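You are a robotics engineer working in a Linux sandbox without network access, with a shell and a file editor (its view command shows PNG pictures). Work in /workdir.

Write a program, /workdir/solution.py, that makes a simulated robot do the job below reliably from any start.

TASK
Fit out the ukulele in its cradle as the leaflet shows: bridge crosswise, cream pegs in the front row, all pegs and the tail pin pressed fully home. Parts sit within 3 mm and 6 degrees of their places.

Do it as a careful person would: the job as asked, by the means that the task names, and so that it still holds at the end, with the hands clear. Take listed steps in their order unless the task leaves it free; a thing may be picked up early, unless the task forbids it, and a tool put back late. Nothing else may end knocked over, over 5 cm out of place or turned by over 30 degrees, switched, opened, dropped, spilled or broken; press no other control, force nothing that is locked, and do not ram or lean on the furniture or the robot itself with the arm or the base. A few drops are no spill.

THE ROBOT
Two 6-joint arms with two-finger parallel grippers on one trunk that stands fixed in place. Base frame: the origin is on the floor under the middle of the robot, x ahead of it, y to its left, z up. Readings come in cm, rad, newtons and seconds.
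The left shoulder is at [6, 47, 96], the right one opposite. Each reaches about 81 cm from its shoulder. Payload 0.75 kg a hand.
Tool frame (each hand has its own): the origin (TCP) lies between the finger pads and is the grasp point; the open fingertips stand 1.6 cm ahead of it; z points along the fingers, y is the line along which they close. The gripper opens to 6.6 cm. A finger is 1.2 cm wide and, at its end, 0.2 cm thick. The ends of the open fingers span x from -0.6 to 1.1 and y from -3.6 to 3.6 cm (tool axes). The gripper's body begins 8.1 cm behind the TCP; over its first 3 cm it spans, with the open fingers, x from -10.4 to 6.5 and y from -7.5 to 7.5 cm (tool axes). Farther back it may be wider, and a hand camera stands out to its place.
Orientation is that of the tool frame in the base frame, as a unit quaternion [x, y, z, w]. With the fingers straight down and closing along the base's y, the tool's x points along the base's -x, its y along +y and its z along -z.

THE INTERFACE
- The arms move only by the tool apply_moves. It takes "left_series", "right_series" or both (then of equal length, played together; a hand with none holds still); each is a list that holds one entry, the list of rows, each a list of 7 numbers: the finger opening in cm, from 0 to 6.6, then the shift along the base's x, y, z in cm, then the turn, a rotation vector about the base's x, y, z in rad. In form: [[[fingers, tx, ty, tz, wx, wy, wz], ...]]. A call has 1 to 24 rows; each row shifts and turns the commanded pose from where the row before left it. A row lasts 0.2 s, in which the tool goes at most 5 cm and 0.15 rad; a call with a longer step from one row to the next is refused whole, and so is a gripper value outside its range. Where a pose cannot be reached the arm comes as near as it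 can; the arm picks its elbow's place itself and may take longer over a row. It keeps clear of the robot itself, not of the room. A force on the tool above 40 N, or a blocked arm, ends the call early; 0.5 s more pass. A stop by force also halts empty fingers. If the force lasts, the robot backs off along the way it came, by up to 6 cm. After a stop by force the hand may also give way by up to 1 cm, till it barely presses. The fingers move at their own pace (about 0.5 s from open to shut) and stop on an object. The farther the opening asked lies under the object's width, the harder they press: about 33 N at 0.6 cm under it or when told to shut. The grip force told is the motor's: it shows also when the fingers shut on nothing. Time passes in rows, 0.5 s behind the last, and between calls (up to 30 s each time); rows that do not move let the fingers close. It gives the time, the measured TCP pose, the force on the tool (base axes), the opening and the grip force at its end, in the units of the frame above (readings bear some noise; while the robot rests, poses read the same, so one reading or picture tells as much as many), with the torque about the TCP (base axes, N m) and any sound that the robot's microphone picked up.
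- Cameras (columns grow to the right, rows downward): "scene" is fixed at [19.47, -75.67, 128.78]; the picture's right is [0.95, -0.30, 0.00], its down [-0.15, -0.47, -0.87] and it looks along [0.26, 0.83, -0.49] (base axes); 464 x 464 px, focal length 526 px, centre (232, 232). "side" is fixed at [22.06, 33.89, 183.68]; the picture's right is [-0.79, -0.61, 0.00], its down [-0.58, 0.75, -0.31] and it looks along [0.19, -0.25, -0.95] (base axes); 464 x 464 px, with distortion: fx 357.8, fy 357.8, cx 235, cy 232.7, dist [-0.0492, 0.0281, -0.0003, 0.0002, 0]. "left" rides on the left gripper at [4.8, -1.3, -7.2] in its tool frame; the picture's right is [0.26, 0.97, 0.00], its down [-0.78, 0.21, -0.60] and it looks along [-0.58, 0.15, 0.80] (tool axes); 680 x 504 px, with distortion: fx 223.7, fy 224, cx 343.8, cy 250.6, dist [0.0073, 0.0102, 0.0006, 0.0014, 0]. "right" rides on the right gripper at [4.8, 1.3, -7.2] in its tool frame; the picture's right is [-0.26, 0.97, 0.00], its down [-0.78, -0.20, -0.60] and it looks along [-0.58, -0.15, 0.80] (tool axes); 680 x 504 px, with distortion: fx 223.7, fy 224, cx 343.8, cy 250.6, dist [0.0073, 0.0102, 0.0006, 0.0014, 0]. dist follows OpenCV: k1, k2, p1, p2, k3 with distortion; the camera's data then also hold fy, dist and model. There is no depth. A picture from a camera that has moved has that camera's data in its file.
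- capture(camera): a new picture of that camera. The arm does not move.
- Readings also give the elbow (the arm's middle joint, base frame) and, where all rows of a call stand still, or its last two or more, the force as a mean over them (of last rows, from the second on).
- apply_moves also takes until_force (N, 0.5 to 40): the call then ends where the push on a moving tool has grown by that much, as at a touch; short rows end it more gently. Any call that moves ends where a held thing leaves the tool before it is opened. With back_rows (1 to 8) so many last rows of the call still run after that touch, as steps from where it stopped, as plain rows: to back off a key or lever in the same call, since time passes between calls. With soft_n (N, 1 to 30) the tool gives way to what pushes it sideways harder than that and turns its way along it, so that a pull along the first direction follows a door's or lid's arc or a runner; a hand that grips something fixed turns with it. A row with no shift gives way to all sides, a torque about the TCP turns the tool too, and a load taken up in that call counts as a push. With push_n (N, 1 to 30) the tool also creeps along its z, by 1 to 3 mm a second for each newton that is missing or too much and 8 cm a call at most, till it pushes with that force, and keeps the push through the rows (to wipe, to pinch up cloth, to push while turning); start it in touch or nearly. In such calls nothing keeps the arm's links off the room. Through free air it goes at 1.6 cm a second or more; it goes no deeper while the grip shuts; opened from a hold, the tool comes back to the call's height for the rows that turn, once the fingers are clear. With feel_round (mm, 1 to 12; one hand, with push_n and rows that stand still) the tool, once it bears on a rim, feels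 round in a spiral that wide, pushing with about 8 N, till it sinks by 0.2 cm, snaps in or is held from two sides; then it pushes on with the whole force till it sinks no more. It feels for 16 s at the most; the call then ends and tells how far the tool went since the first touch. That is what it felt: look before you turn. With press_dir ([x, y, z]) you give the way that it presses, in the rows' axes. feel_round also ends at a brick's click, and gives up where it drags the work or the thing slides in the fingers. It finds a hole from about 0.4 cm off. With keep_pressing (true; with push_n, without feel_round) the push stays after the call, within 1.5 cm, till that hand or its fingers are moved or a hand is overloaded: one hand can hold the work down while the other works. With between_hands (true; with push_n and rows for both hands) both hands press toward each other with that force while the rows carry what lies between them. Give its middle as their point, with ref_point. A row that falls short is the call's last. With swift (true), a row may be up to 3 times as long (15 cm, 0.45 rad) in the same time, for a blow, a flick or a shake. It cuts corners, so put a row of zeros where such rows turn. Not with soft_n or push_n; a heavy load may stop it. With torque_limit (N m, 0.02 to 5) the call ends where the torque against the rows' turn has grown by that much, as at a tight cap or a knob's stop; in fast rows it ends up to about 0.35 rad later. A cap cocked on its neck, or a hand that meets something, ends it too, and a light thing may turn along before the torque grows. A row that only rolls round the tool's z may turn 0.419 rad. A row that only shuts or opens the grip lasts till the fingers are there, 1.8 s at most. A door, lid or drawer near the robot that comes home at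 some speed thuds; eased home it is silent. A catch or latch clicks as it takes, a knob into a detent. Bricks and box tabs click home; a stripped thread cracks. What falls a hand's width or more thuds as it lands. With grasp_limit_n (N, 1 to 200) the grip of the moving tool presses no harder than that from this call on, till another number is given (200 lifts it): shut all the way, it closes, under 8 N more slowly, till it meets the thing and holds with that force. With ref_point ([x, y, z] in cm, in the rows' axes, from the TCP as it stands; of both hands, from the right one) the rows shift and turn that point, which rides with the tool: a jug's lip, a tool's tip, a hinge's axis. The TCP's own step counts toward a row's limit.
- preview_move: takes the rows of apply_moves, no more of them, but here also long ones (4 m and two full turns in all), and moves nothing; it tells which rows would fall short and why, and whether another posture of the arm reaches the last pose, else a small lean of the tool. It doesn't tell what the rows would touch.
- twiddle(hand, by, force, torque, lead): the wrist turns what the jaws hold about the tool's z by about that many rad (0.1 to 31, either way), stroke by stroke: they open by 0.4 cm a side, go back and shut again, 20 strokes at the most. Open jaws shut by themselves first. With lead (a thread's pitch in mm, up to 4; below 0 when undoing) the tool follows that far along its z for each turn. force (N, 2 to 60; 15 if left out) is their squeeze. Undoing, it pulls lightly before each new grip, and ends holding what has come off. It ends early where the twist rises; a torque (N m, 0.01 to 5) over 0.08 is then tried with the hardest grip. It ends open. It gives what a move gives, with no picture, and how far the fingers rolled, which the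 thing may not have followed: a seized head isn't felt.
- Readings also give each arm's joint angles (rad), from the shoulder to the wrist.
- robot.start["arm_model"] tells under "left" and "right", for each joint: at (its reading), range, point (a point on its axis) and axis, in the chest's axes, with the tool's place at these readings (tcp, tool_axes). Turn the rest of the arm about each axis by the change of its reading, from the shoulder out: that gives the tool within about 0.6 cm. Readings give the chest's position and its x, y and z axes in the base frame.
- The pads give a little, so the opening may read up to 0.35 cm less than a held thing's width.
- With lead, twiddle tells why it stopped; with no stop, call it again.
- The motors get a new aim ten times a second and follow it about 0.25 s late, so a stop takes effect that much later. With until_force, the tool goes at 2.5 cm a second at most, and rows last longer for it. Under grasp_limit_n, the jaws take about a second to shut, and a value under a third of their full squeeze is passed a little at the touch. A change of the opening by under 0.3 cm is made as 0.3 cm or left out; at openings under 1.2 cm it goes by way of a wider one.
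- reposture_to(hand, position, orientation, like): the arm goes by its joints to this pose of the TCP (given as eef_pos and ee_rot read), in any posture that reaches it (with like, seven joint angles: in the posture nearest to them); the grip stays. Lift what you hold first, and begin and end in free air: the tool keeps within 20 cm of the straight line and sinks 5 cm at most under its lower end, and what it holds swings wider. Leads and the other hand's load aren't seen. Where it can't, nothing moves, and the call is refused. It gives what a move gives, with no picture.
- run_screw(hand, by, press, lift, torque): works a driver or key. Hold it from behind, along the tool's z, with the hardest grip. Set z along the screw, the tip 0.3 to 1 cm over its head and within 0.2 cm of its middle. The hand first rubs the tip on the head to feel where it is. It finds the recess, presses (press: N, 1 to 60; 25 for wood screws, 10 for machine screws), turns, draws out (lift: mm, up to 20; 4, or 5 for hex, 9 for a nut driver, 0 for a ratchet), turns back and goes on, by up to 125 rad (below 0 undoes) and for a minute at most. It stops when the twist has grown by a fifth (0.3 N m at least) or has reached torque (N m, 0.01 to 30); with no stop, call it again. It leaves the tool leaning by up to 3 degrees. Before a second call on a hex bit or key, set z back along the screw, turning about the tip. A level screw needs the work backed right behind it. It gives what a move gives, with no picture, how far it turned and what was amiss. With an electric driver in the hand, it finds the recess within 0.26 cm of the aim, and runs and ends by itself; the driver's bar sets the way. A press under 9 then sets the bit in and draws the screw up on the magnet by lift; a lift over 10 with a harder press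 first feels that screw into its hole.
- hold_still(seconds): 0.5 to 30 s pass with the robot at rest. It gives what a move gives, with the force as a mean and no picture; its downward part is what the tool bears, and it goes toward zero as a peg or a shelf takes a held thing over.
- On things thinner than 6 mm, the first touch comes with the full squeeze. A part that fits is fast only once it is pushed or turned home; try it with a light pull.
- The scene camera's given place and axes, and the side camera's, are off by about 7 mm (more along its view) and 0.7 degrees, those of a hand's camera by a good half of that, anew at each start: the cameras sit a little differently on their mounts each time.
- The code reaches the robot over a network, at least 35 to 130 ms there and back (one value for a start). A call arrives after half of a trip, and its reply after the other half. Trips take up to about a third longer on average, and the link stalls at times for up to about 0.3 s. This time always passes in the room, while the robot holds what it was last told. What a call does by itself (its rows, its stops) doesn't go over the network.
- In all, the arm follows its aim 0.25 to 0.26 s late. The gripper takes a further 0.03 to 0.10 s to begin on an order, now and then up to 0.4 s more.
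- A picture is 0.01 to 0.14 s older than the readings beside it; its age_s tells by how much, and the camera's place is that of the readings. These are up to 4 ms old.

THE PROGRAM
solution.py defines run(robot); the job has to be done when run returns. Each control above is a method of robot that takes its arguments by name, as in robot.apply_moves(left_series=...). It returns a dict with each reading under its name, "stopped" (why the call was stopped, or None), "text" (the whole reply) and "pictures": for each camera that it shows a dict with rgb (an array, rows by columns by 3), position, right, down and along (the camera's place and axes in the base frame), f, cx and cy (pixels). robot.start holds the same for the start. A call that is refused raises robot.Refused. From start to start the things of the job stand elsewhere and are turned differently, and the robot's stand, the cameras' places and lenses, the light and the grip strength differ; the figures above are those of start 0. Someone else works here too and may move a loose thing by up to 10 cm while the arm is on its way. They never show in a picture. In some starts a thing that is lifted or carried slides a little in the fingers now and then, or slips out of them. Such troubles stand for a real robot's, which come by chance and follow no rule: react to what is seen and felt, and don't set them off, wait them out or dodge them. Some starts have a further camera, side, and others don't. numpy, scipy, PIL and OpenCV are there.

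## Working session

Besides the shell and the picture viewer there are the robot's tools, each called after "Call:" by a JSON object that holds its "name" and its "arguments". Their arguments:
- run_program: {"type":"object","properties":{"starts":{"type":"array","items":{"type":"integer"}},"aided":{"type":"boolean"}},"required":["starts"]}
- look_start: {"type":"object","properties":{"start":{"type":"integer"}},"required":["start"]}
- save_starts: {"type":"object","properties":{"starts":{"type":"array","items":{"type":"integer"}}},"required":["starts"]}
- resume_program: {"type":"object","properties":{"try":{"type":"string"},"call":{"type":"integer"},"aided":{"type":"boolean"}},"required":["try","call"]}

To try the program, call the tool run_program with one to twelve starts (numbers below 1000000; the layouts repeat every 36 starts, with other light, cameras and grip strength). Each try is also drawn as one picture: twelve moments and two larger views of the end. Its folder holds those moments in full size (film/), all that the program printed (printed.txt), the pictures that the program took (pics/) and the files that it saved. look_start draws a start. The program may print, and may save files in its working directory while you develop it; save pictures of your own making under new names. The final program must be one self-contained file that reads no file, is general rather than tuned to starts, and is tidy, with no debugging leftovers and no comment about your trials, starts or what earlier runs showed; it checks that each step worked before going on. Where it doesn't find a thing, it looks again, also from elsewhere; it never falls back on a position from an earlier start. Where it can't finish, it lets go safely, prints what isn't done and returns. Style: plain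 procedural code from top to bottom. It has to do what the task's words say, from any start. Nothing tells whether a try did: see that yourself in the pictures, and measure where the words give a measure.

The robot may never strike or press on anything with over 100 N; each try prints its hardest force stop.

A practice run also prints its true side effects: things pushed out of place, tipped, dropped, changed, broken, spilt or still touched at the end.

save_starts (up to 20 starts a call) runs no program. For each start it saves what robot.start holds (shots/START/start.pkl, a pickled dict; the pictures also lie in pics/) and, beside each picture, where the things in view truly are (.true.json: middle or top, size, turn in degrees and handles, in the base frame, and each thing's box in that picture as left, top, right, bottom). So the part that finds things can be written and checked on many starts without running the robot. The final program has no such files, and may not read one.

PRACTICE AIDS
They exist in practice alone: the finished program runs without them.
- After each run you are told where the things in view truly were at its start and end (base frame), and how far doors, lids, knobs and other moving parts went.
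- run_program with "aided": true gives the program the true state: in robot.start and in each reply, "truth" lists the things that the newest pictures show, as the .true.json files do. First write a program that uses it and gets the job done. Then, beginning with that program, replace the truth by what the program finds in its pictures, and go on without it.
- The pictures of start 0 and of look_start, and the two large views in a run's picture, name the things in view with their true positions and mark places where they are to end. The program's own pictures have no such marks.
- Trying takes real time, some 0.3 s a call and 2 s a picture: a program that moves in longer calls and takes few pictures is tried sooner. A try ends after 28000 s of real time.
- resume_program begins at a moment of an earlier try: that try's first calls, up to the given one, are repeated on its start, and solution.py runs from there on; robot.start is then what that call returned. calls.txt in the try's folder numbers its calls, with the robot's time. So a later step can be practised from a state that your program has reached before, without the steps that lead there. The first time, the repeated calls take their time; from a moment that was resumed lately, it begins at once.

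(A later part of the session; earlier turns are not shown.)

View /workdir/v/a.png

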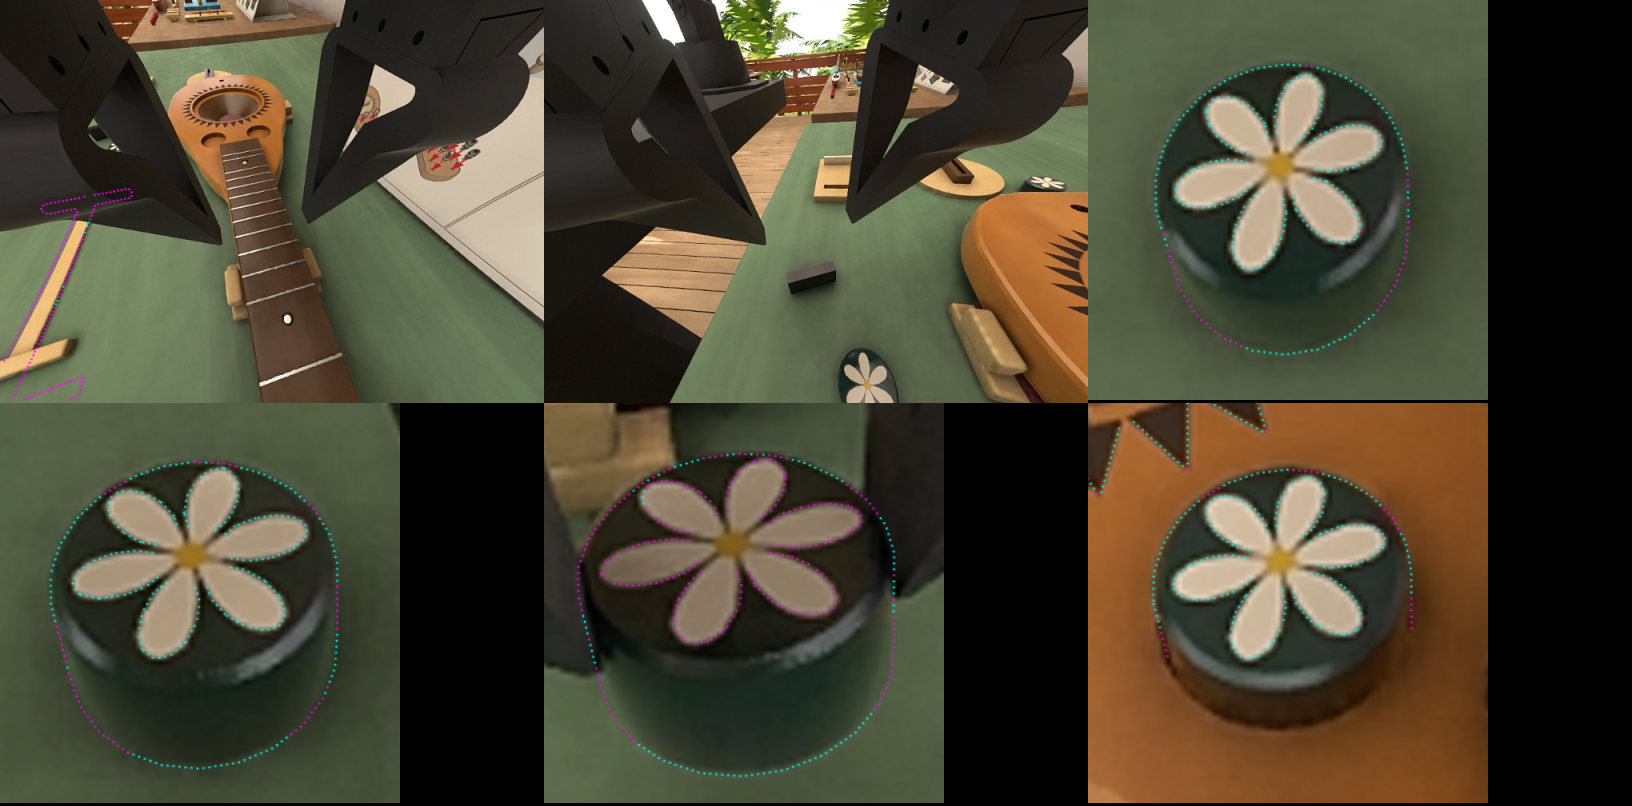

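```bash
cd /workdir; ls; ls src dev; wc src/*.py; cat b.sh; cat src/00_head.py src/10_geom.py src/15_kinematics.py src/20_shapes.py
```

```text
b.sh
dev
dv.py
e1.py
e2.py
e3.py
e4.py
eng.py
eng0.py
explib.py
lv.py
m1.py
m2.py
m3.py
m4.py
m5.py
m6.py
m7.py
m8.py
m9.py
mont.py
pics
plot.py
runs
shots
solution.py
src
start0
t.py
t1.py
t2.py
t3.py
t4.py
t5.py
t6.py
t6b.py
t7.py
v
dev:
hooks.py
x1.py
x2.py

src:
00_head.py
10_geom.py
15_kinematics.py
20_shapes.py
30_vision.py
35_things.py
40_scene.py
50_arm.py
60_plan.py
70_survey.py
75_hands.py
    6    28   193 src/00_head.py
   74   258  1932 src/10_geom.py
   51   358  2608 src/15_kinematics.py
   65   361  2965 src/20_shapes.py
  254  1764 13123 src/30_vision.py
  110   834  6697 src/35_things.py
  233  1356 11459 src/40_scene.py
  174   907  7829 src/50_arm.py
   95   696  4980 src/60_plan.py
   83   488  4041 src/70_survey.py
   70   363  2854 src/75_hands.py
 1215  7413 58681 total
#!/bin/bash
cd /workdir; cat src/*.py "$@" > solution.py; python3 -m pyflakes solution.py 2>/dev/null | head; python3 -c "import ast;ast.parse(open('solution.py').read())"
"""Fits out the Tahitian ukulele in its cradle, in the order of the leaflet."""
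import cv2
import numpy as np
from scipy.spatial import ConvexHull
from scipy.spatial.transform import Rotation

# ---------------------------------------------------------------- poses (4 x 4 matrices, cm)

UP = np.array([0.0, 0.0, 1.0])
DEG = np.pi / 180


def unit(v):
    v = np.asarray(v, float)
    return v / np.maximum(np.linalg.norm(v, axis=-1, keepdims=True), 1e-12)


def pose(place=(0, 0, 0), axes=np.eye(3)):
    T = np.eye(4)
    T[:3, :3], T[:3, 3] = axes, place
    return T


def turn(rotvec):
    return Rotation.from_rotvec(np.reshape(rotvec, (-1, 3))).as_matrix().reshape(np.shape(rotvec) + (3,))


def spin(axis, degrees):
    return pose(axes=turn(np.eye(3)["xyz".index(axis)] * degrees * DEG))


def inv(T):
    return pose(-T[:3, :3].T @ T[:3, 3], T[:3, :3].T)


def carry(T, points):
    return np.asarray(points, float) @ T[:3, :3].T + T[:3, 3]


def shifted(T, shift):
    return pose(T[:3, 3] + shift, T[:3, :3])


def twisted(T, twist):
    """T shifted by twist[:3] and turned by twist[3:] about its own origin, in the outer axes."""
    return pose(T[:3, 3] + twist[:3], turn(twist[3:]) @ T[:3, :3])


def twist_to(A, B):
    return np.r_[B[:3, 3] - A[:3, 3], Rotation.from_matrix(B[:3, :3] @ A[:3, :3].T).as_rotvec()]


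def skew(v):
    v = np.asarray(v, float)
    o = np.zeros(v.shape[:-1])
    rows = [[o, -v[..., 2], v[..., 1]], [v[..., 2], o, -v[..., 0]], [-v[..., 1], v[..., 0], o]]
    return np.stack([np.stack(r, -1) for r in rows], -2)


def spread(shift, degrees, axes=np.eye(3)):
    """Covariance of a twist from its deviations along and about the given axes."""
    A = np.kron(np.eye(2), axes)
    return A @ np.diag(np.r_[np.ones(3) * shift, np.ones(3) * degrees * DEG] ** 2) @ A.T


def lever(cov, arm):
    """The covariance of a twist, taken about a point that lies `arm` from its pivot."""
    A = np.eye(6)
    A[:3, 3:] = -skew(arm)
    return A @ cov @ A.T


def heading(T):
    return np.arctan2(T[1, 0], T[0, 0]) / DEG


def lean(T):
    return np.arccos(np.clip(T[2, 2], -1, 1)) / DEG


# ---------------------------------------------------------------- arm kinematics

TURNING = [0, 1, 3, 4, 5, 6]
WRIST_AXES = np.array([[0.0, 0.0, 1.0], [0.0, 1.0, 0.0], [-1.0, 0.0, 0.0]])


def about(axis, angles):
    return turn(np.multiply.outer(angles, np.eye(3)[axis]))


def links_of(start, hand):
    """Lengths and joint limits of an arm, from the robot's own model."""
    model = start["arm_model"][hand]
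    points, at = np.array(model["point"]), np.array(model["at"])
    upper, ahead = points[3] - points[1], np.cross(model["axis"][1], UP)
    return dict(shoulder=points[1] + start["chest position"], upper=np.linalg.norm(upper),
                rest=np.arctan2(upper[2], upper @ ahead) + at[1], fore=np.linalg.norm(points[5] - points[3]),
                hand=np.linalg.norm(model["tcp"] - points[5]), sense=model["axis"][0][2], limits=np.array(model["range"])[TURNING])


def skeleton(links, q):
    """The tool's pose, and a point and the direction of each joint's axis."""
    s = links["sense"]
    waist = about(2, s * q[0])
    fore = waist @ about(1, q[1] + q[2] - np.pi / 2) @ about(0, s * q[3])
    hand = fore @ about(1, q[4]) @ about(0, s * q[5])
    elbow = links["shoulder"] + links["upper"] * (waist @ about(1, q[1] - links["rest"]))[:, 0]
    wrist = elbow + links["fore"] * fore[:, 0]
    points = np.array([links["shoulder"], links["shoulder"], elbow, wrist, wrist, wrist])
    axes = np.array([s * UP, waist[:, 1], waist[:, 1], s * fore[:, 0], fore[:, 1], s * hand[:, 0]])
    return pose(wrist + links["hand"] * hand[:, 0], hand @ WRIST_AXES), points, axes


def tool_at(links, q):
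    return skeleton(links, q)[0]


def joints_for(links, T):
    """Joint angles, elbow up, for one tool pose or a stack of them. Out of reach the elbow comes out straight."""
    s, a, b = links["sense"], links["upper"], links["fore"]
    wrist = T[..., :3, 3] - links["hand"] * T[..., :3, 2] - links["shoulder"]
    far = np.linalg.norm(wrist, axis=-1)
    bearing, rise = np.arctan2(wrist[..., 1], wrist[..., 0]), np.arcsin(wrist[..., 2] / far)
    upper = rise + np.arccos(np.clip((a * a + far * far - b * b) / (2 * a * far), -1, 1))
    fore = rise - np.arccos(np.clip((b * b + far * far - a * a) / (2 * b * far), -1, 1))
    M = np.swapaxes(about(2, bearing) @ about(1, -fore), -1, -2) @ T[..., :3, :3] @ WRIST_AXES.T
    shoulder = links["rest"] - upper
    return np.stack([s * bearing, shoulder, np.pi / 2 - fore - shoulder, s * np.arctan2(M[..., 1, 0], -M[..., 2, 0]),
                     np.arccos(np.clip(M[..., 0, 0], -1, 1)), s * np.arctan2(M[..., 0, 1], M[..., 0, 2])], -1)


# ---------------------------------------------------------------- shapes

# A paint is a box in (log red/green, log blue/green, log green), taken against the table's green. Glossy paints have a second box.
PAINTS = {
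    "table": [[(-0.09, 0.09), (-0.12, 0.12), (-0.85, 0.45)]],
    "orange": [[(0.46, 0.72), (-0.75, -0.03), (-0.62, 0.35)]],
    "wood": [[(0.31, 0.44), (-0.32, -0.04), (-0.40, 0.55)]],
    "cream": [[(0.18, 0.33), (-0.02, 0.25), (-0.45, 0.90)]],
    "brown": [[(0.30, 0.62), (-0.35, 0.15), (-1.50, -0.35)], [(0.28, 0.45), (0.03, 0.25), (-0.80, -0.10)]],
    "black": [[(-0.15, 0.60), (-0.45, 0.45), (-4.00, -0.85)]],
    "ebony": [[(-0.15, 0.45), (-0.30, 0.50), (-4.00, -1.00)], [(0.13, 0.32), (0.08, 0.32), (-1.00, -0.25)]],
    "ink": [[(-0.10, 1.60), (-1.60, 0.45), (-4.00, -0.55)]],
    "brass": [[(0.30, 0.85), (-2.20, -0.62), (-1.20, 0.80)]],
    "teal": [[(-0.35, 0.12), (-0.15, 0.35), (-2.50, -0.70)], [(0.05, 0.22), (0.12, 0.32), (-0.90, 0.15)]],
    "petal": [[(0.12, 0.30), (0.02, 0.30), (0.35, 1.20)]],
    "any": [[(-9, 9), (-9, 9), (-9, 9)]],
}
PAINT = {name: k for k, name in enumerate(PAINTS)}
PAINT_BOX = np.array([[boxes[0], boxes[-1]] for boxes in PAINTS.values()], np.float32)
PAINT_SOFT = np.array([0.05, 0.08, 0.14], np.float32)


def circle(radius, x=0.0, y=0.0, n=24):
    a = np.arange(n) * 2 * np.pi / n
    return np.c_[x + radius * np.cos(a), y + radius * np.sin(a)]


def oblong(length, width, x=0.0, y=0.0):
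    return np.array([[1, 1], [-1, 1], [-1, -1], [1, -1]]) * [length / 2, width / 2] + [x, y]


def at_height(outline, z):
    return np.c_[outline, np.full(len(outline), float(z))]


def solid(points, paint, weight=1.0):
    """A convex piece. Its outline in a picture is fitted with that weight."""
    points = np.asarray(points, float)
    planes = np.unique(np.round(ConvexHull(points).equations, 5), axis=0)
    middle = points.mean(0)
    return dict(points=points, planes=planes, paint=PAINT[paint], weight=weight, middle=middle,
                radius=np.linalg.norm(points - middle, axis=1).max())


def prism(outline, z0, z1, paint, weight=1.0):
    return solid(np.r_[at_height(outline, z0), at_height(outline, z1)], paint, weight)


def lathe(profile, paint, weight=1.0, x=0.0, y=0.0):
    return solid(np.vstack([at_height(circle(r, x, y), z) for r, z in profile]), paint, weight)


def marks(outline, z, breadth, inside, outside="any", weight=1.0, wall=0, closed=True):
    """Edges that run anticlockwise round a patch of that breadth on a level face, as rows of
    start, end, inner paint, outer paint, weight, the wall below (+1: seen, -1: hidden, 0: either), and breadth."""
    a = at_height(outline, z)
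    rest = np.tile([PAINT[inside], PAINT[outside], weight, wall, breadth], (len(a), 1))
    rows = np.c_[a, np.roll(a, -1, 0), rest]
    return rows if closed else rows[:-1]


def shape(solids, edges=()):
    return dict(solids=solids, marks=np.vstack([np.zeros((0, 11)), *edges]))
```

```bash
cd /workdir; cat src/30_vision.py src/35_things.py
```

```text
# ---------------------------------------------------------------- fitting shapes to pictures


def read_picture(picture):
    """A picture brought to even exposure, with the colour of the table in it and the camera's lens."""
    rgb = picture["rgb"].astype(np.float32)
    few = rgb[::4, ::4].reshape(-1, 3)
    log = np.log(few + 2)
    green = (2 * log[:, 1] - log[:, 0] - log[:, 2] > 0.25) & (log[:, 1] > log[:, 0] + 0.03) & (few[:, 1] > 0.35 * np.percentile(few[:, 1], 80))
    table = np.median(few[green], axis=0) if green.mean() > 0.01 else np.array([0.83, 1, 0.76]) * 0.8 * np.percentile(few[:, 1], 80)
    gain = 120 / max(table[1], 5)
    return dict(rgb=rgb * np.float32(gain), table=np.log(table * gain + 6).astype(np.float32), maps={},
                dist=np.array(picture.get("dist", np.zeros(5)), float), focal=np.array([picture["f"], picture.get("fy", picture["f"])]),
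                centre=np.array([picture["cx"], picture["cy"]]) - 0.5)


def to_pixels(view, flat):
    """Pixels of points given on the plane one unit ahead of the camera."""
    k1, k2, p1, p2, _ = view["dist"]
    x, y = np.clip(flat[..., 0], -4, 4), np.clip(flat[..., 1], -4, 4)
    r2 = x * x + y * y
    gain = 1 + k1 * r2 + k2 * r2 * r2
    bent = np.stack([x * gain + 2 * p1 * x * y + p2 * (r2 + 2 * x * x), y * gain + p1 * (r2 + 2 * y * y) + 2 * p2 * x * y], -1)
    return bent * view["focal"] + view["centre"]


def from_pixels(view, pixels):
    flat = (np.asarray(pixels, float) - view["centre"]) / view["focal"]
    for _ in range(12):
        flat = flat + 0.8 * (pixels - to_pixels(view, flat)) / view["focal"]
    return np.concatenate([flat, np.ones(flat.shape[:-1] + (1,))], -1)


def flatten(points):
    return points[..., :2] / np.maximum(points[..., 2:], 0.3)


def project(view, points):
    return to_pixels(view, flatten(carry(inv(view["pose"]), points)))


def in_frame(view, pixels, margin=3):
    height, width = view["rgb"].shape[:2]
    return ((pixels >= margin) & (pixels <= [width - 1 - margin, height - 1 - margin])).all(-1)


def lookup(image, pixels, border=cv2.BORDER_REPLICATE):
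    return cv2.remap(image, pixels.astype(np.float32), None, cv2.INTER_LINEAR, borderMode=border)


def hues(view, rgb):
    log = np.log(np.maximum(rgb, 0) + 6) - view["table"]
    return np.stack([log[..., 0] - log[..., 1], log[..., 2] - log[..., 1], log[..., 1]], -1)


def likeness(hue, boxes):
    excess = [np.maximum(np.maximum(boxes[..., k, :, 0] - hue, hue - boxes[..., k, :, 1]), 0) / PAINT_SOFT for k in (0, 1)]
    return np.exp(-0.5 * np.minimum(*(np.einsum("...i,...i", e, e) for e in excess)))


def paint_map(view, paint, blur=0):
    maps = view["maps"]
    if "hue" not in maps:
        maps["hue"] = hues(view, cv2.GaussianBlur(view["rgb"], (0, 0), 0.7))
    if (paint, blur) not in maps:
        maps[paint, blur] = (cv2.GaussianBlur(paint_map(view, paint), (0, 0), blur) if blur
                             else likeness(maps["hue"], PAINT_BOX[paint]))
    return maps[paint, blur]


def cast(rays, pieces, own=None):
    """Depth and paint of what rays from the camera meet first. Pieces are (solid, its pose in the camera's frame)."""
    depth, paint = np.full(len(rays), np.inf), np.full(len(rays), PAINT["any"])
    directions = unit(rays)
    for k, (piece, T) in enumerate(pieces):
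        middle = carry(T, piece["middle"])
        far = np.linalg.norm(middle)
        near = directions @ middle > (np.sqrt(far ** 2 - piece["radius"] ** 2) if far > piece["radius"] else -far)
        if own is not None:
            near &= own != k
        if not near.any():
            continue
        normals = piece["planes"][:, :3] @ T[:3, :3].T
        offsets = piece["planes"][:, 3] - normals @ T[:3, 3]
        rate = rays[near] @ normals.T
        rate[np.abs(rate) < 1e-9] = 1e-9
        t = -offsets / rate
        enter, leave = np.where(rate < 0, t, 0).max(1), np.where(rate > 0, t, np.inf).min(1)
        hit = (enter < leave) & (enter < depth[near])
        rows = np.flatnonzero(near)[hit]
        depth[rows], paint[rows] = enter[hit], piece["paint"]
    return depth, paint


def pieces_of(view, placed):
    to_camera = inv(view["pose"])
    return [(piece, to_camera @ T) for form, T in placed for piece in form["solids"]]


def edge_samples(view, placed, others=(), step=3.0, margin=2.0):
    """Points along the edges of the placed shapes that the camera sees past each other and the other shapes."""
    rows, count = [np.zeros((0, 10))], 0
    for form, T in placed:
        C = inv(view["pose"]) @ T
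        m = form["marks"]
        a, b = carry(C, m[:, :3]), carry(C, m[:, 3:6])
        wall_seen = (np.cross(b - a, C[:3, 2]) * a).sum(1) < 0
        along, inward = (flatten(a + 0.01 * unit(step)) - flatten(a) for step in (b - a, np.cross(C[:3, 2], b - a)))
        breadth = 100 * view["focal"][0] * m[:, 10] * np.abs((unit(along)[:, ::-1] * inward) @ [1, -1])
        keep = (unit(a) @ C[:3, 2] < -0.12) & (breadth > 2.4) & ((m[:, 9] == 0) | ((m[:, 9] > 0) == wall_seen))
        rows.append(np.c_[b, a, m[:, 6:9], np.full(len(m), -1)][keep])
        for piece in form["solids"]:
            points = carry(C, piece["points"])
            if piece["weight"] and points[:, 2].min() > 0.5:
                rim = points[cv2.convexHull(flatten(points).astype(np.float32) * 200, returnPoints=False)[:, 0]]
                rest = np.tile([piece["paint"], PAINT["any"], piece["weight"], count], (len(rim), 1))
                rows.append(np.c_[rim, np.roll(rim, -1, 0), rest])
            count += 1
    rows = np.vstack(rows)
    rows = rows[(rows[:, 2] > 0.5) & (rows[:, 5] > 0.5)]
    ends = to_pixels(view, flatten(rows[:, :6].reshape(-1, 2, 3)))
    lengths = np.minimum(np.linalg.norm(ends[:, 1] - ends[:, 0], axis=1), 900)
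    total = np.cumsum(lengths)
    places = np.arange(step / 2, total[-1], step) if len(rows) else np.zeros(0)
    k = np.searchsorted(total, places)
    share = 1 - (total[k] - places) / np.maximum(lengths[k], 1e-9)
    rows = rows[k]
    share = share * rows[:, 2] / (share * rows[:, 2] + (1 - share) * rows[:, 5])
    points = rows[:, :3] + share[:, None] * (rows[:, 3:6] - rows[:, :3])
    flat = flatten(points)
    pixels = to_pixels(view, flat)
    along = unit(to_pixels(view, flatten(points + 1e-3 * unit(rows[:, 3:6] - rows[:, :3]))) - pixels)
    outward = np.c_[along[:, 1], -along[:, 0]]
    keep = in_frame(view, pixels)
    rows, points, flat, pixels, outward = (v[keep] for v in (rows, points, flat, pixels, outward))
    inside, outside, own = rows[:, 6].astype(int), rows[:, 7].astype(int), rows[:, 9].astype(int)
    pieces = pieces_of(view, [*placed, *others])
    keep = np.ones(len(rows), bool)
    for side in (-1, 1):
        depth, paint = cast(np.c_[flat + side * margin * outward / view["focal"], np.ones(len(flat))], pieces, own)
        keep &= depth > points[:, 2] - np.where(own < 0, 0.25 + 0.035 * points[:, 2], 0.1)
    keep &= (own < 0) | (paint != inside)
    found = dict(points=carry(view["pose"], points), pixels=pixels, outward=outward, inside=inside, outside=outside, weight=rows[:, 8])
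    return {name: values[keep] for name, values in found.items()}


def pixel_rates(view, points, pivot):
    """How the pixels of points move as their body is twisted about the pivot."""
    base = project(view, points)
    rates = np.stack([(project(view, points + 0.01 * e) - base) / 0.01 for e in np.eye(3)], -1)
    return np.concatenate([rates, -rates @ skew(points - pivot)], -1)


def find_edges(view, samples, reach):
    """For each sample: how far outward its edge lies in the picture, and how well that edge matches its paints."""
    pixels, outward = samples["pixels"], samples["outward"]
    steps = np.arange(-2 * (reach + 2), 2 * (reach + 2) + 1) / 2
    line = pixels[:, None] + steps[:, None] * outward[:, None]
    along = (outward[:, ::-1] * [1, -1])[:, None]
    profile = sum(lookup(view["rgb"], line + s * along) for s in (-0.8, 0, 0.8)) / 3
    hue = hues(view, profile)
    inner, outer = hue[:, :-8], hue[:, 8:]
    box_in, box_out = PAINT_BOX[samples["inside"]][:, None], PAINT_BOX[samples["outside"]][:, None]
    match = np.where((samples["outside"] == PAINT["any"])[:, None], 1 - 0.7 * likeness(outer, box_in), likeness(outer, box_out))
    match = match * likeness(inner, box_in)
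    contrast = profile[:, 8:] - profile[:, :-8]
    slope = ((profile[:, 5:-3] - profile[:, 3:-5]) * unit(contrast)).sum(-1)
    level = profile[:, 4:-4].mean(-1) + 25
    quality = match * np.clip(slope / level / 0.12 - 0.25, 0, 1)
    peak = (slope[:, 1:-1] >= slope[:, :-2]) & (slope[:, 1:-1] > slope[:, 2:])
    offsets = steps[5:-5]
    worth = peak * quality[:, 1:-1] * np.sqrt(np.maximum(slope[:, 1:-1], 0)) * np.exp(-(offsets / reach) ** 2)
    k, n = worth.argmax(1), np.arange(len(pixels))
    a, b, c = slope[n, k], slope[n, k + 1], slope[n, k + 2]
    fine = np.clip(0.25 * (a - c) / np.minimum(a - 2 * b + c, -1e-6), -0.25, 0.25)
    return offsets[k] + fine, quality[n, k + 1] * peak[n, k]


def sift(view, form, T, cov, others, blurs, dice):
    """The pose within the covariance at which the shape's paints best lie on those of the picture."""
    start, root = T, np.linalg.cholesky(cov)
    mean, scatter = np.zeros(6), 2 * np.eye(6)
    for blur in blurs:
        T = twisted(start, root @ mean)
        s = edge_samples(view, [(form, T)], others, step=max(2.0, blur), margin=1.0)
        if len(s["pixels"]) < 8:
            return T
        thin = slice(None, None, 1 + len(s["pixels"]) // 260)
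        s = {name: values[thin] for name, values in s.items()}
        rates = pixel_rates(view, s["points"], T[:3, 3]) @ root
        free = s["outside"] == PAINT["any"]
        centre = mean
        for _ in range(3):
            tries = np.r_[[mean], dice.multivariate_normal(mean, scatter, 500)]
            pixels = s["pixels"] + np.einsum("nij,kj->kni", rates, tries - centre)
            score = np.zeros(pixels.shape[:2])
            for paint in np.unique(s["inside"]):
                rows, image = s["inside"] == paint, paint_map(view, paint, blur)
                span = (blur + 0.7) * s["outward"][rows]
                score[:, rows] = lookup(image, pixels[:, rows] - span) - lookup(image, pixels[:, rows] + span)
            for paint in np.unique(s["outside"][~free]):
                rows, image = s["outside"] == paint, paint_map(view, paint, blur)
                span = (blur + 0.7) * s["outward"][rows]
                score[:, rows] = (score[:, rows] + lookup(image, pixels[:, rows] + span) - lookup(image, pixels[:, rows] - span)) / 2
            total = (score * in_frame(view, pixels, 0)).mean(1) - 0.002 * (tries ** 2).sum(1)
            best = tries[np.argsort(-total)[:25]]
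            mean, scatter = best[:6].mean(0), 0.85 * np.cov(best.T) + 0.2 * scatter
    return twisted(start, root @ mean)


def snap(view, form, expected, cov, others, T):
    """Draws the shape's edges from pose T onto those of the picture."""
    prior = np.linalg.inv(cov)
    for reach in (5, 3, 2):
        s = edge_samples(view, [(form, T)], others, step=2.5)
        if len(s["pixels"]) < 8:
            return dict(pose=expected, cov=cov, share=0.0, count=0)
        offsets, quality = find_edges(view, s, reach)
        rates = np.einsum("ni,nij->nj", s["outward"], pixel_rates(view, s["points"], T[:3, 3]))
        gone, twist = twist_to(expected, T), np.zeros(6)
        for scale in np.geomspace(0.6 * reach, 0.22 * reach + 0.1, 6):
            weight = 1.5 * quality * s["weight"] / (1 + ((offsets - rates @ twist) / scale) ** 2) ** 2
            information = prior + (rates.T * weight) @ rates
            twist = np.linalg.solve(information, (rates.T * weight) @ offsets - prior @ gone)
        T = twisted(T, twist)
    good = (quality > 0.25) & (np.abs(offsets - rates @ twist) < 1.0)
    return dict(pose=T, cov=np.linalg.inv(information), share=np.average(good, weights=s["weight"]), count=int(good.sum()))


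def merit(found):
    return found["share"] * found["count"] ** 0.5


def fit(view, form, T, cov, others=(), start=None, tries=3):
    """Fits a shape that is expected at T, within cov (start: where it is known to show). Gives its pose,
    that pose's covariance, the share of its visible edges that were found, and their number."""
    best = snap(view, form, T, cov, others, T if start is None else start)
    s = edge_samples(view, [(form, T)], others, step=6)
    if start is not None or len(s["pixels"]) < 4:
        return best
    rates = np.einsum("ni,nij->nj", s["outward"], pixel_rates(view, s["points"], T[:3, 3]))
    doubt = np.sqrt(np.einsum("ni,ij,nj", rates, cov, rates) / len(rates))
    blurs = [blur for blur in (16, 10, 6, 3, 1.5) if blur <= max(1.5, min(doubt, 0.3 * np.ptp(s["pixels"], axis=0).max()))]
    dice, rough = np.random.default_rng(0), T
    for _ in range(tries):
        rough = sift(view, form, rough, cov, others, blurs, dice)
        found = snap(view, form, T, cov, others, rough)
        if merit(found) > 1.05 * merit(best):
            best = found
        if best["share"] > 0.75:
            break
    return best


# ---------------------------------------------------------------- the things of the job (cm)

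# The ukulele's frame: the middle of the sound hole on the top face, y toward the tail.
HALF_BODY = np.array([[1.31, 10.54], [2.92, 10.26], [4.39, 9.63], [5.78, 8.57], [6.83, 7.08], [7.68, 5.47], [8.14, 3.41],
                      [8.33, 1.2], [8.31, -1.02], [7.83, -3.04], [7.08, -5.52], [5.88, -8.11], [5.12, -10.37], [4.55, -12.34],
                      [3.43, -14.69], [2.36, -16.59], [2.2, -18.0], [2.11, -25.0], [2.11, -31.89], [2.78, -33.09],
                      [3.72, -34.65], [3.85, -37.0], [3.95, -41.0], [3.97, -44.61], [3.45, -45.83], [2.53, -46.48], [1.38, -46.9]])
TOP_HEIGHT = 3.8
TAIL_HOLE, NUT_SLOT, DOWELS = 8.3, -31.85, (-14.5, -27.5)
MEDALLION_PITS = [(2.7, -8.5), (-2.7, -8.5)]
PEG_ROWS, PEG_COLUMNS = {"black": 2.3, "cream": -2.3}, (-35.5, -38.5, -41.5, -44.5)
FINGERTIP = np.array([0.34, 0.0, 1.6])


def mirrored(half):
    return np.r_[half[::-1], half * [-1, 1]]


def ukulele_shape():
    edges = [marks(mirrored(HALF_BODY), -0.1, 4, "orange", "table", 0.3, -1), marks(mirrored(HALF_BODY), -2.5, 4, "orange", "any", 0.1, 1),
             marks(circle(0.43, 0, TAIL_HOLE, 16), 0, 0.85, "ink", "orange"), marks(oblong(3.66, 0.87, 0, NUT_SLOT), 0, 0.85, "ink", "orange", 0.5),
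             marks(circle(5.05, n=48), 0, 0.5, "any", "orange", 0.3, -1)]
    for k in range(36):
        angles, radii = (10 * k + np.array([-4.18, 0, 4.18])) * DEG, np.array([5.47, 6.59, 5.47])
        edges.append(marks(np.c_[radii * np.cos(angles), radii * np.sin(angles)], 0, 0.5, "ink", "orange", closed=False))
    edges += [marks(circle(0.435, x, y, 16), 0, 0.85, "ink", "orange") for x in PEG_ROWS.values() for y in PEG_COLUMNS]
    edges += [marks(circle(1.45, x, y), 0, 1.5, "any", "orange", 0.5, -1) for x, y in MEDALLION_PITS]
    solids = [prism(mirrored(HALF_BODY[a:b]) * [0.97, 1], -2.5, -0.1, "orange", 0) for a, b in ((15, 19), (0, 16), (18, 27))]
    solids += [prism(circle(4.6), -1, -0.09, "ink", 0)] + [lathe([(0.3, 0), (0.3, 0.66), (0.19, 0.9)], "cream", 1, 0, y) for y in DOWELS]
    return shape(solids, edges)


def fingers_shape(width):
    """The two fingers at that opening, in the tool's frame."""
    wedge = np.array([(0.84, 0, 1.6), (-0.165, 0, 1.6), (0.84, 0.18, 1.6), (-0.165, 0.18, 1.6), (1.9, 0.55, -3.75), (1.9, 2.55, -3.75),
                      (-2.69, 0.71, -5.45), (-2.69, 2.85, -5.45), (1.57, 0.7, -5.45), (1.57, 2.5, -5.45)])
    bulge = [(1.77, -3.8), (2.27, -4.3), (2.52, -4.85), (2.42, -5.45), (1.8, -5.85), (1.8, -9), (-2.8, -9), (-2.8, -5.3), (-0.3, -3.8)]
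    root = np.array([(x, y, z) for x, z in bulge for y in (0.15 - 0.1 * z, 2.6)])
    return shape([solid(points * [1, side, 1] + [0, side * width / 2, 0], "black", weight)
                  for side in (-1, 1) for points, weight in ((wedge, 1), (root, 0))])


def peg_shape(paint):
    return shape([lathe([(0.3, 0), (0.4, 0.15), (0.4, 1.35)], paint, 0.2), lathe([(0.675, 1.35), (0.675, 1.56)], paint), lathe([(0.36, 1.56), (0.36, 2.39)], paint),
                  lathe([(0.64, 2.39), (0.8, 2.57), (0.8, 3.62), (0.54, 3.9)], paint)])


def pin_shape():
    return shape([lathe([(0.3, 0), (0.4, 0.15), (0.4, 1.35)], "brass", 0.3), lathe([(0.68, 1.35), (0.68, 1.6)], "brass"),
                  lathe([(0.68, 1.7), (0.9, 2.0), (0.9, 2.85), (0.565, 3.2)], "brass")])


def medallion_shape():
    angles = np.arange(7, 18) * np.pi / 6
    petal = np.c_[0.72 + 0.45 * np.cos(angles), 0.26 * np.sin(angles)]
    return shape([prism(circle(0.9), 1.3, 1.401, "petal", 0), lathe([(1.4, 0), (1.4, 1.2), (1.23, 1.4)], "teal", 0.5)],
                 [marks(petal @ about(2, k * np.pi / 3)[:2, :2], 1.4, 0.5, "petal", closed=False) for k in range(6)])


def soundboard_shape():
    return shape([prism(oblong(5.4, 1.8), 0.6, 1.8, "brown", 1.5), prism(circle(5, n=48), 0, 0.6, "wood", 0.7)],
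                 [marks(oblong(4.47, 0.48), 1.8, 0.48, "ink", weight=0.5)])


def fretboard_shape():
    return shape([prism(oblong(4.2, 20.4), 0, 0.8, "brown")], [marks(circle(0.345, 0, y, 12), 0.8, 0.69, "ink") for y in (6.65, -6.35)])


def rack_shape():
    return shape([prism(oblong(9.43, 23.9), 0, 1.75, "wood")])


def block_shape():
    return shape([prism(oblong(6, 10), 0, 1.0, "wood")], [marks(oblong(3.65, 0.9, 0, -3), 1.0, 0.9, "any", "wood", 0.5)])


def rest_shape():
    return shape([prism(oblong(0.8, 17), 0, 0.7, "wood")] + [prism(oblong(8, 0.8, 0, y), 0, 0.7, "wood") for y in (-8, 8)])


def leaflet_shape():
    """The room behind the ukulele in which the leaflet leans back."""
    return shape([solid([(x, y, z - TOP_HEIGHT) for x, z in ((10, 0), (24, 27), (45, 27), (45, 0)) for y in (-56, 14)], "any", 0)])


def across(axis, width, heights, drawback=0.0):
    return [(np.array([0, 0, z]), np.eye(3)["xy".index(axis)], width, drawback + 0.3 * k) for k, z in enumerate(heights)]


# Per kind: its shape; the ways it can lie (turn about x, and the turn about z after which it looks the same); where to
# pinch it (point, closing direction, width, drawback); the step between turns that fit alike; and how deep it sits in its seat.
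KINDS = {
    "ukulele": dict(form=ukulele_shape(), lies=[(0, 360)], raised=TOP_HEIGHT - 2.5),
    "rack": dict(form=rack_shape(), lies=[(0, 180)]),
    "block": dict(form=block_shape(), lies=[(0, 360)]),
    "soundboard": dict(form=soundboard_shape(), lies=[(0, 180)], alike=180, depth=0.6,
                       pinches=across("y", 1.8, [1.1]) + across("x", 5.4, [1.1], 0.6)),
    "fretboard": dict(form=fretboard_shape(), lies=[(0, 360)], alike=360, depth=0.9, raised=0.4, slant=np.array([0.4, 3, 10]),
                      pinches=[(np.array([0, y, 0.4]), np.eye(3)[0], 4.2, (y / 6) ** 2) for y in range(-8, 9, 2)]),
    "nut": dict(form=shape([prism(oblong(3.6, 0.8), 0, 1.8, "ebony")]), lies=[(0, 180), (90, 180)], alike=180, depth=0.6,
                pinches=across("y", 0.8, [1.1, 1.4]) + across("x", 3.6, [1.1, 1.4], 0.6)),
    "saddle": dict(form=shape([prism(oblong(4.4, 0.4), 0, 1.9, "cream")]), lies=[(0, 180), (90, 180)], alike=180, depth=0.6,
                   pinches=across("y", 0.4, [1.2]) + across("x", 4.4, [1.2], 0.6)),
    "medallion": dict(form=medallion_shape(), lies=[(0, 60)], alike=15, depth=0.5, pinches=across("x", 2.8, [0.85])),
    "tail pin": dict(form=pin_shape(), lies=[(0, 15), (82, 360)], alike=15, depth=1.35, pinches=across("x", 1.8, [2.2])),
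    "cream peg": dict(form=peg_shape("cream"), lies=[(0, 15), (82, 360)], alike=15, depth=1.35, pinches=across("x", 1.6, [2.75])),
    "black peg": dict(form=peg_shape("ebony"), lies=[(0, 15), (82, 360)], alike=15, depth=1.35, pinches=across("x", 1.6, [2.75])),
}
```

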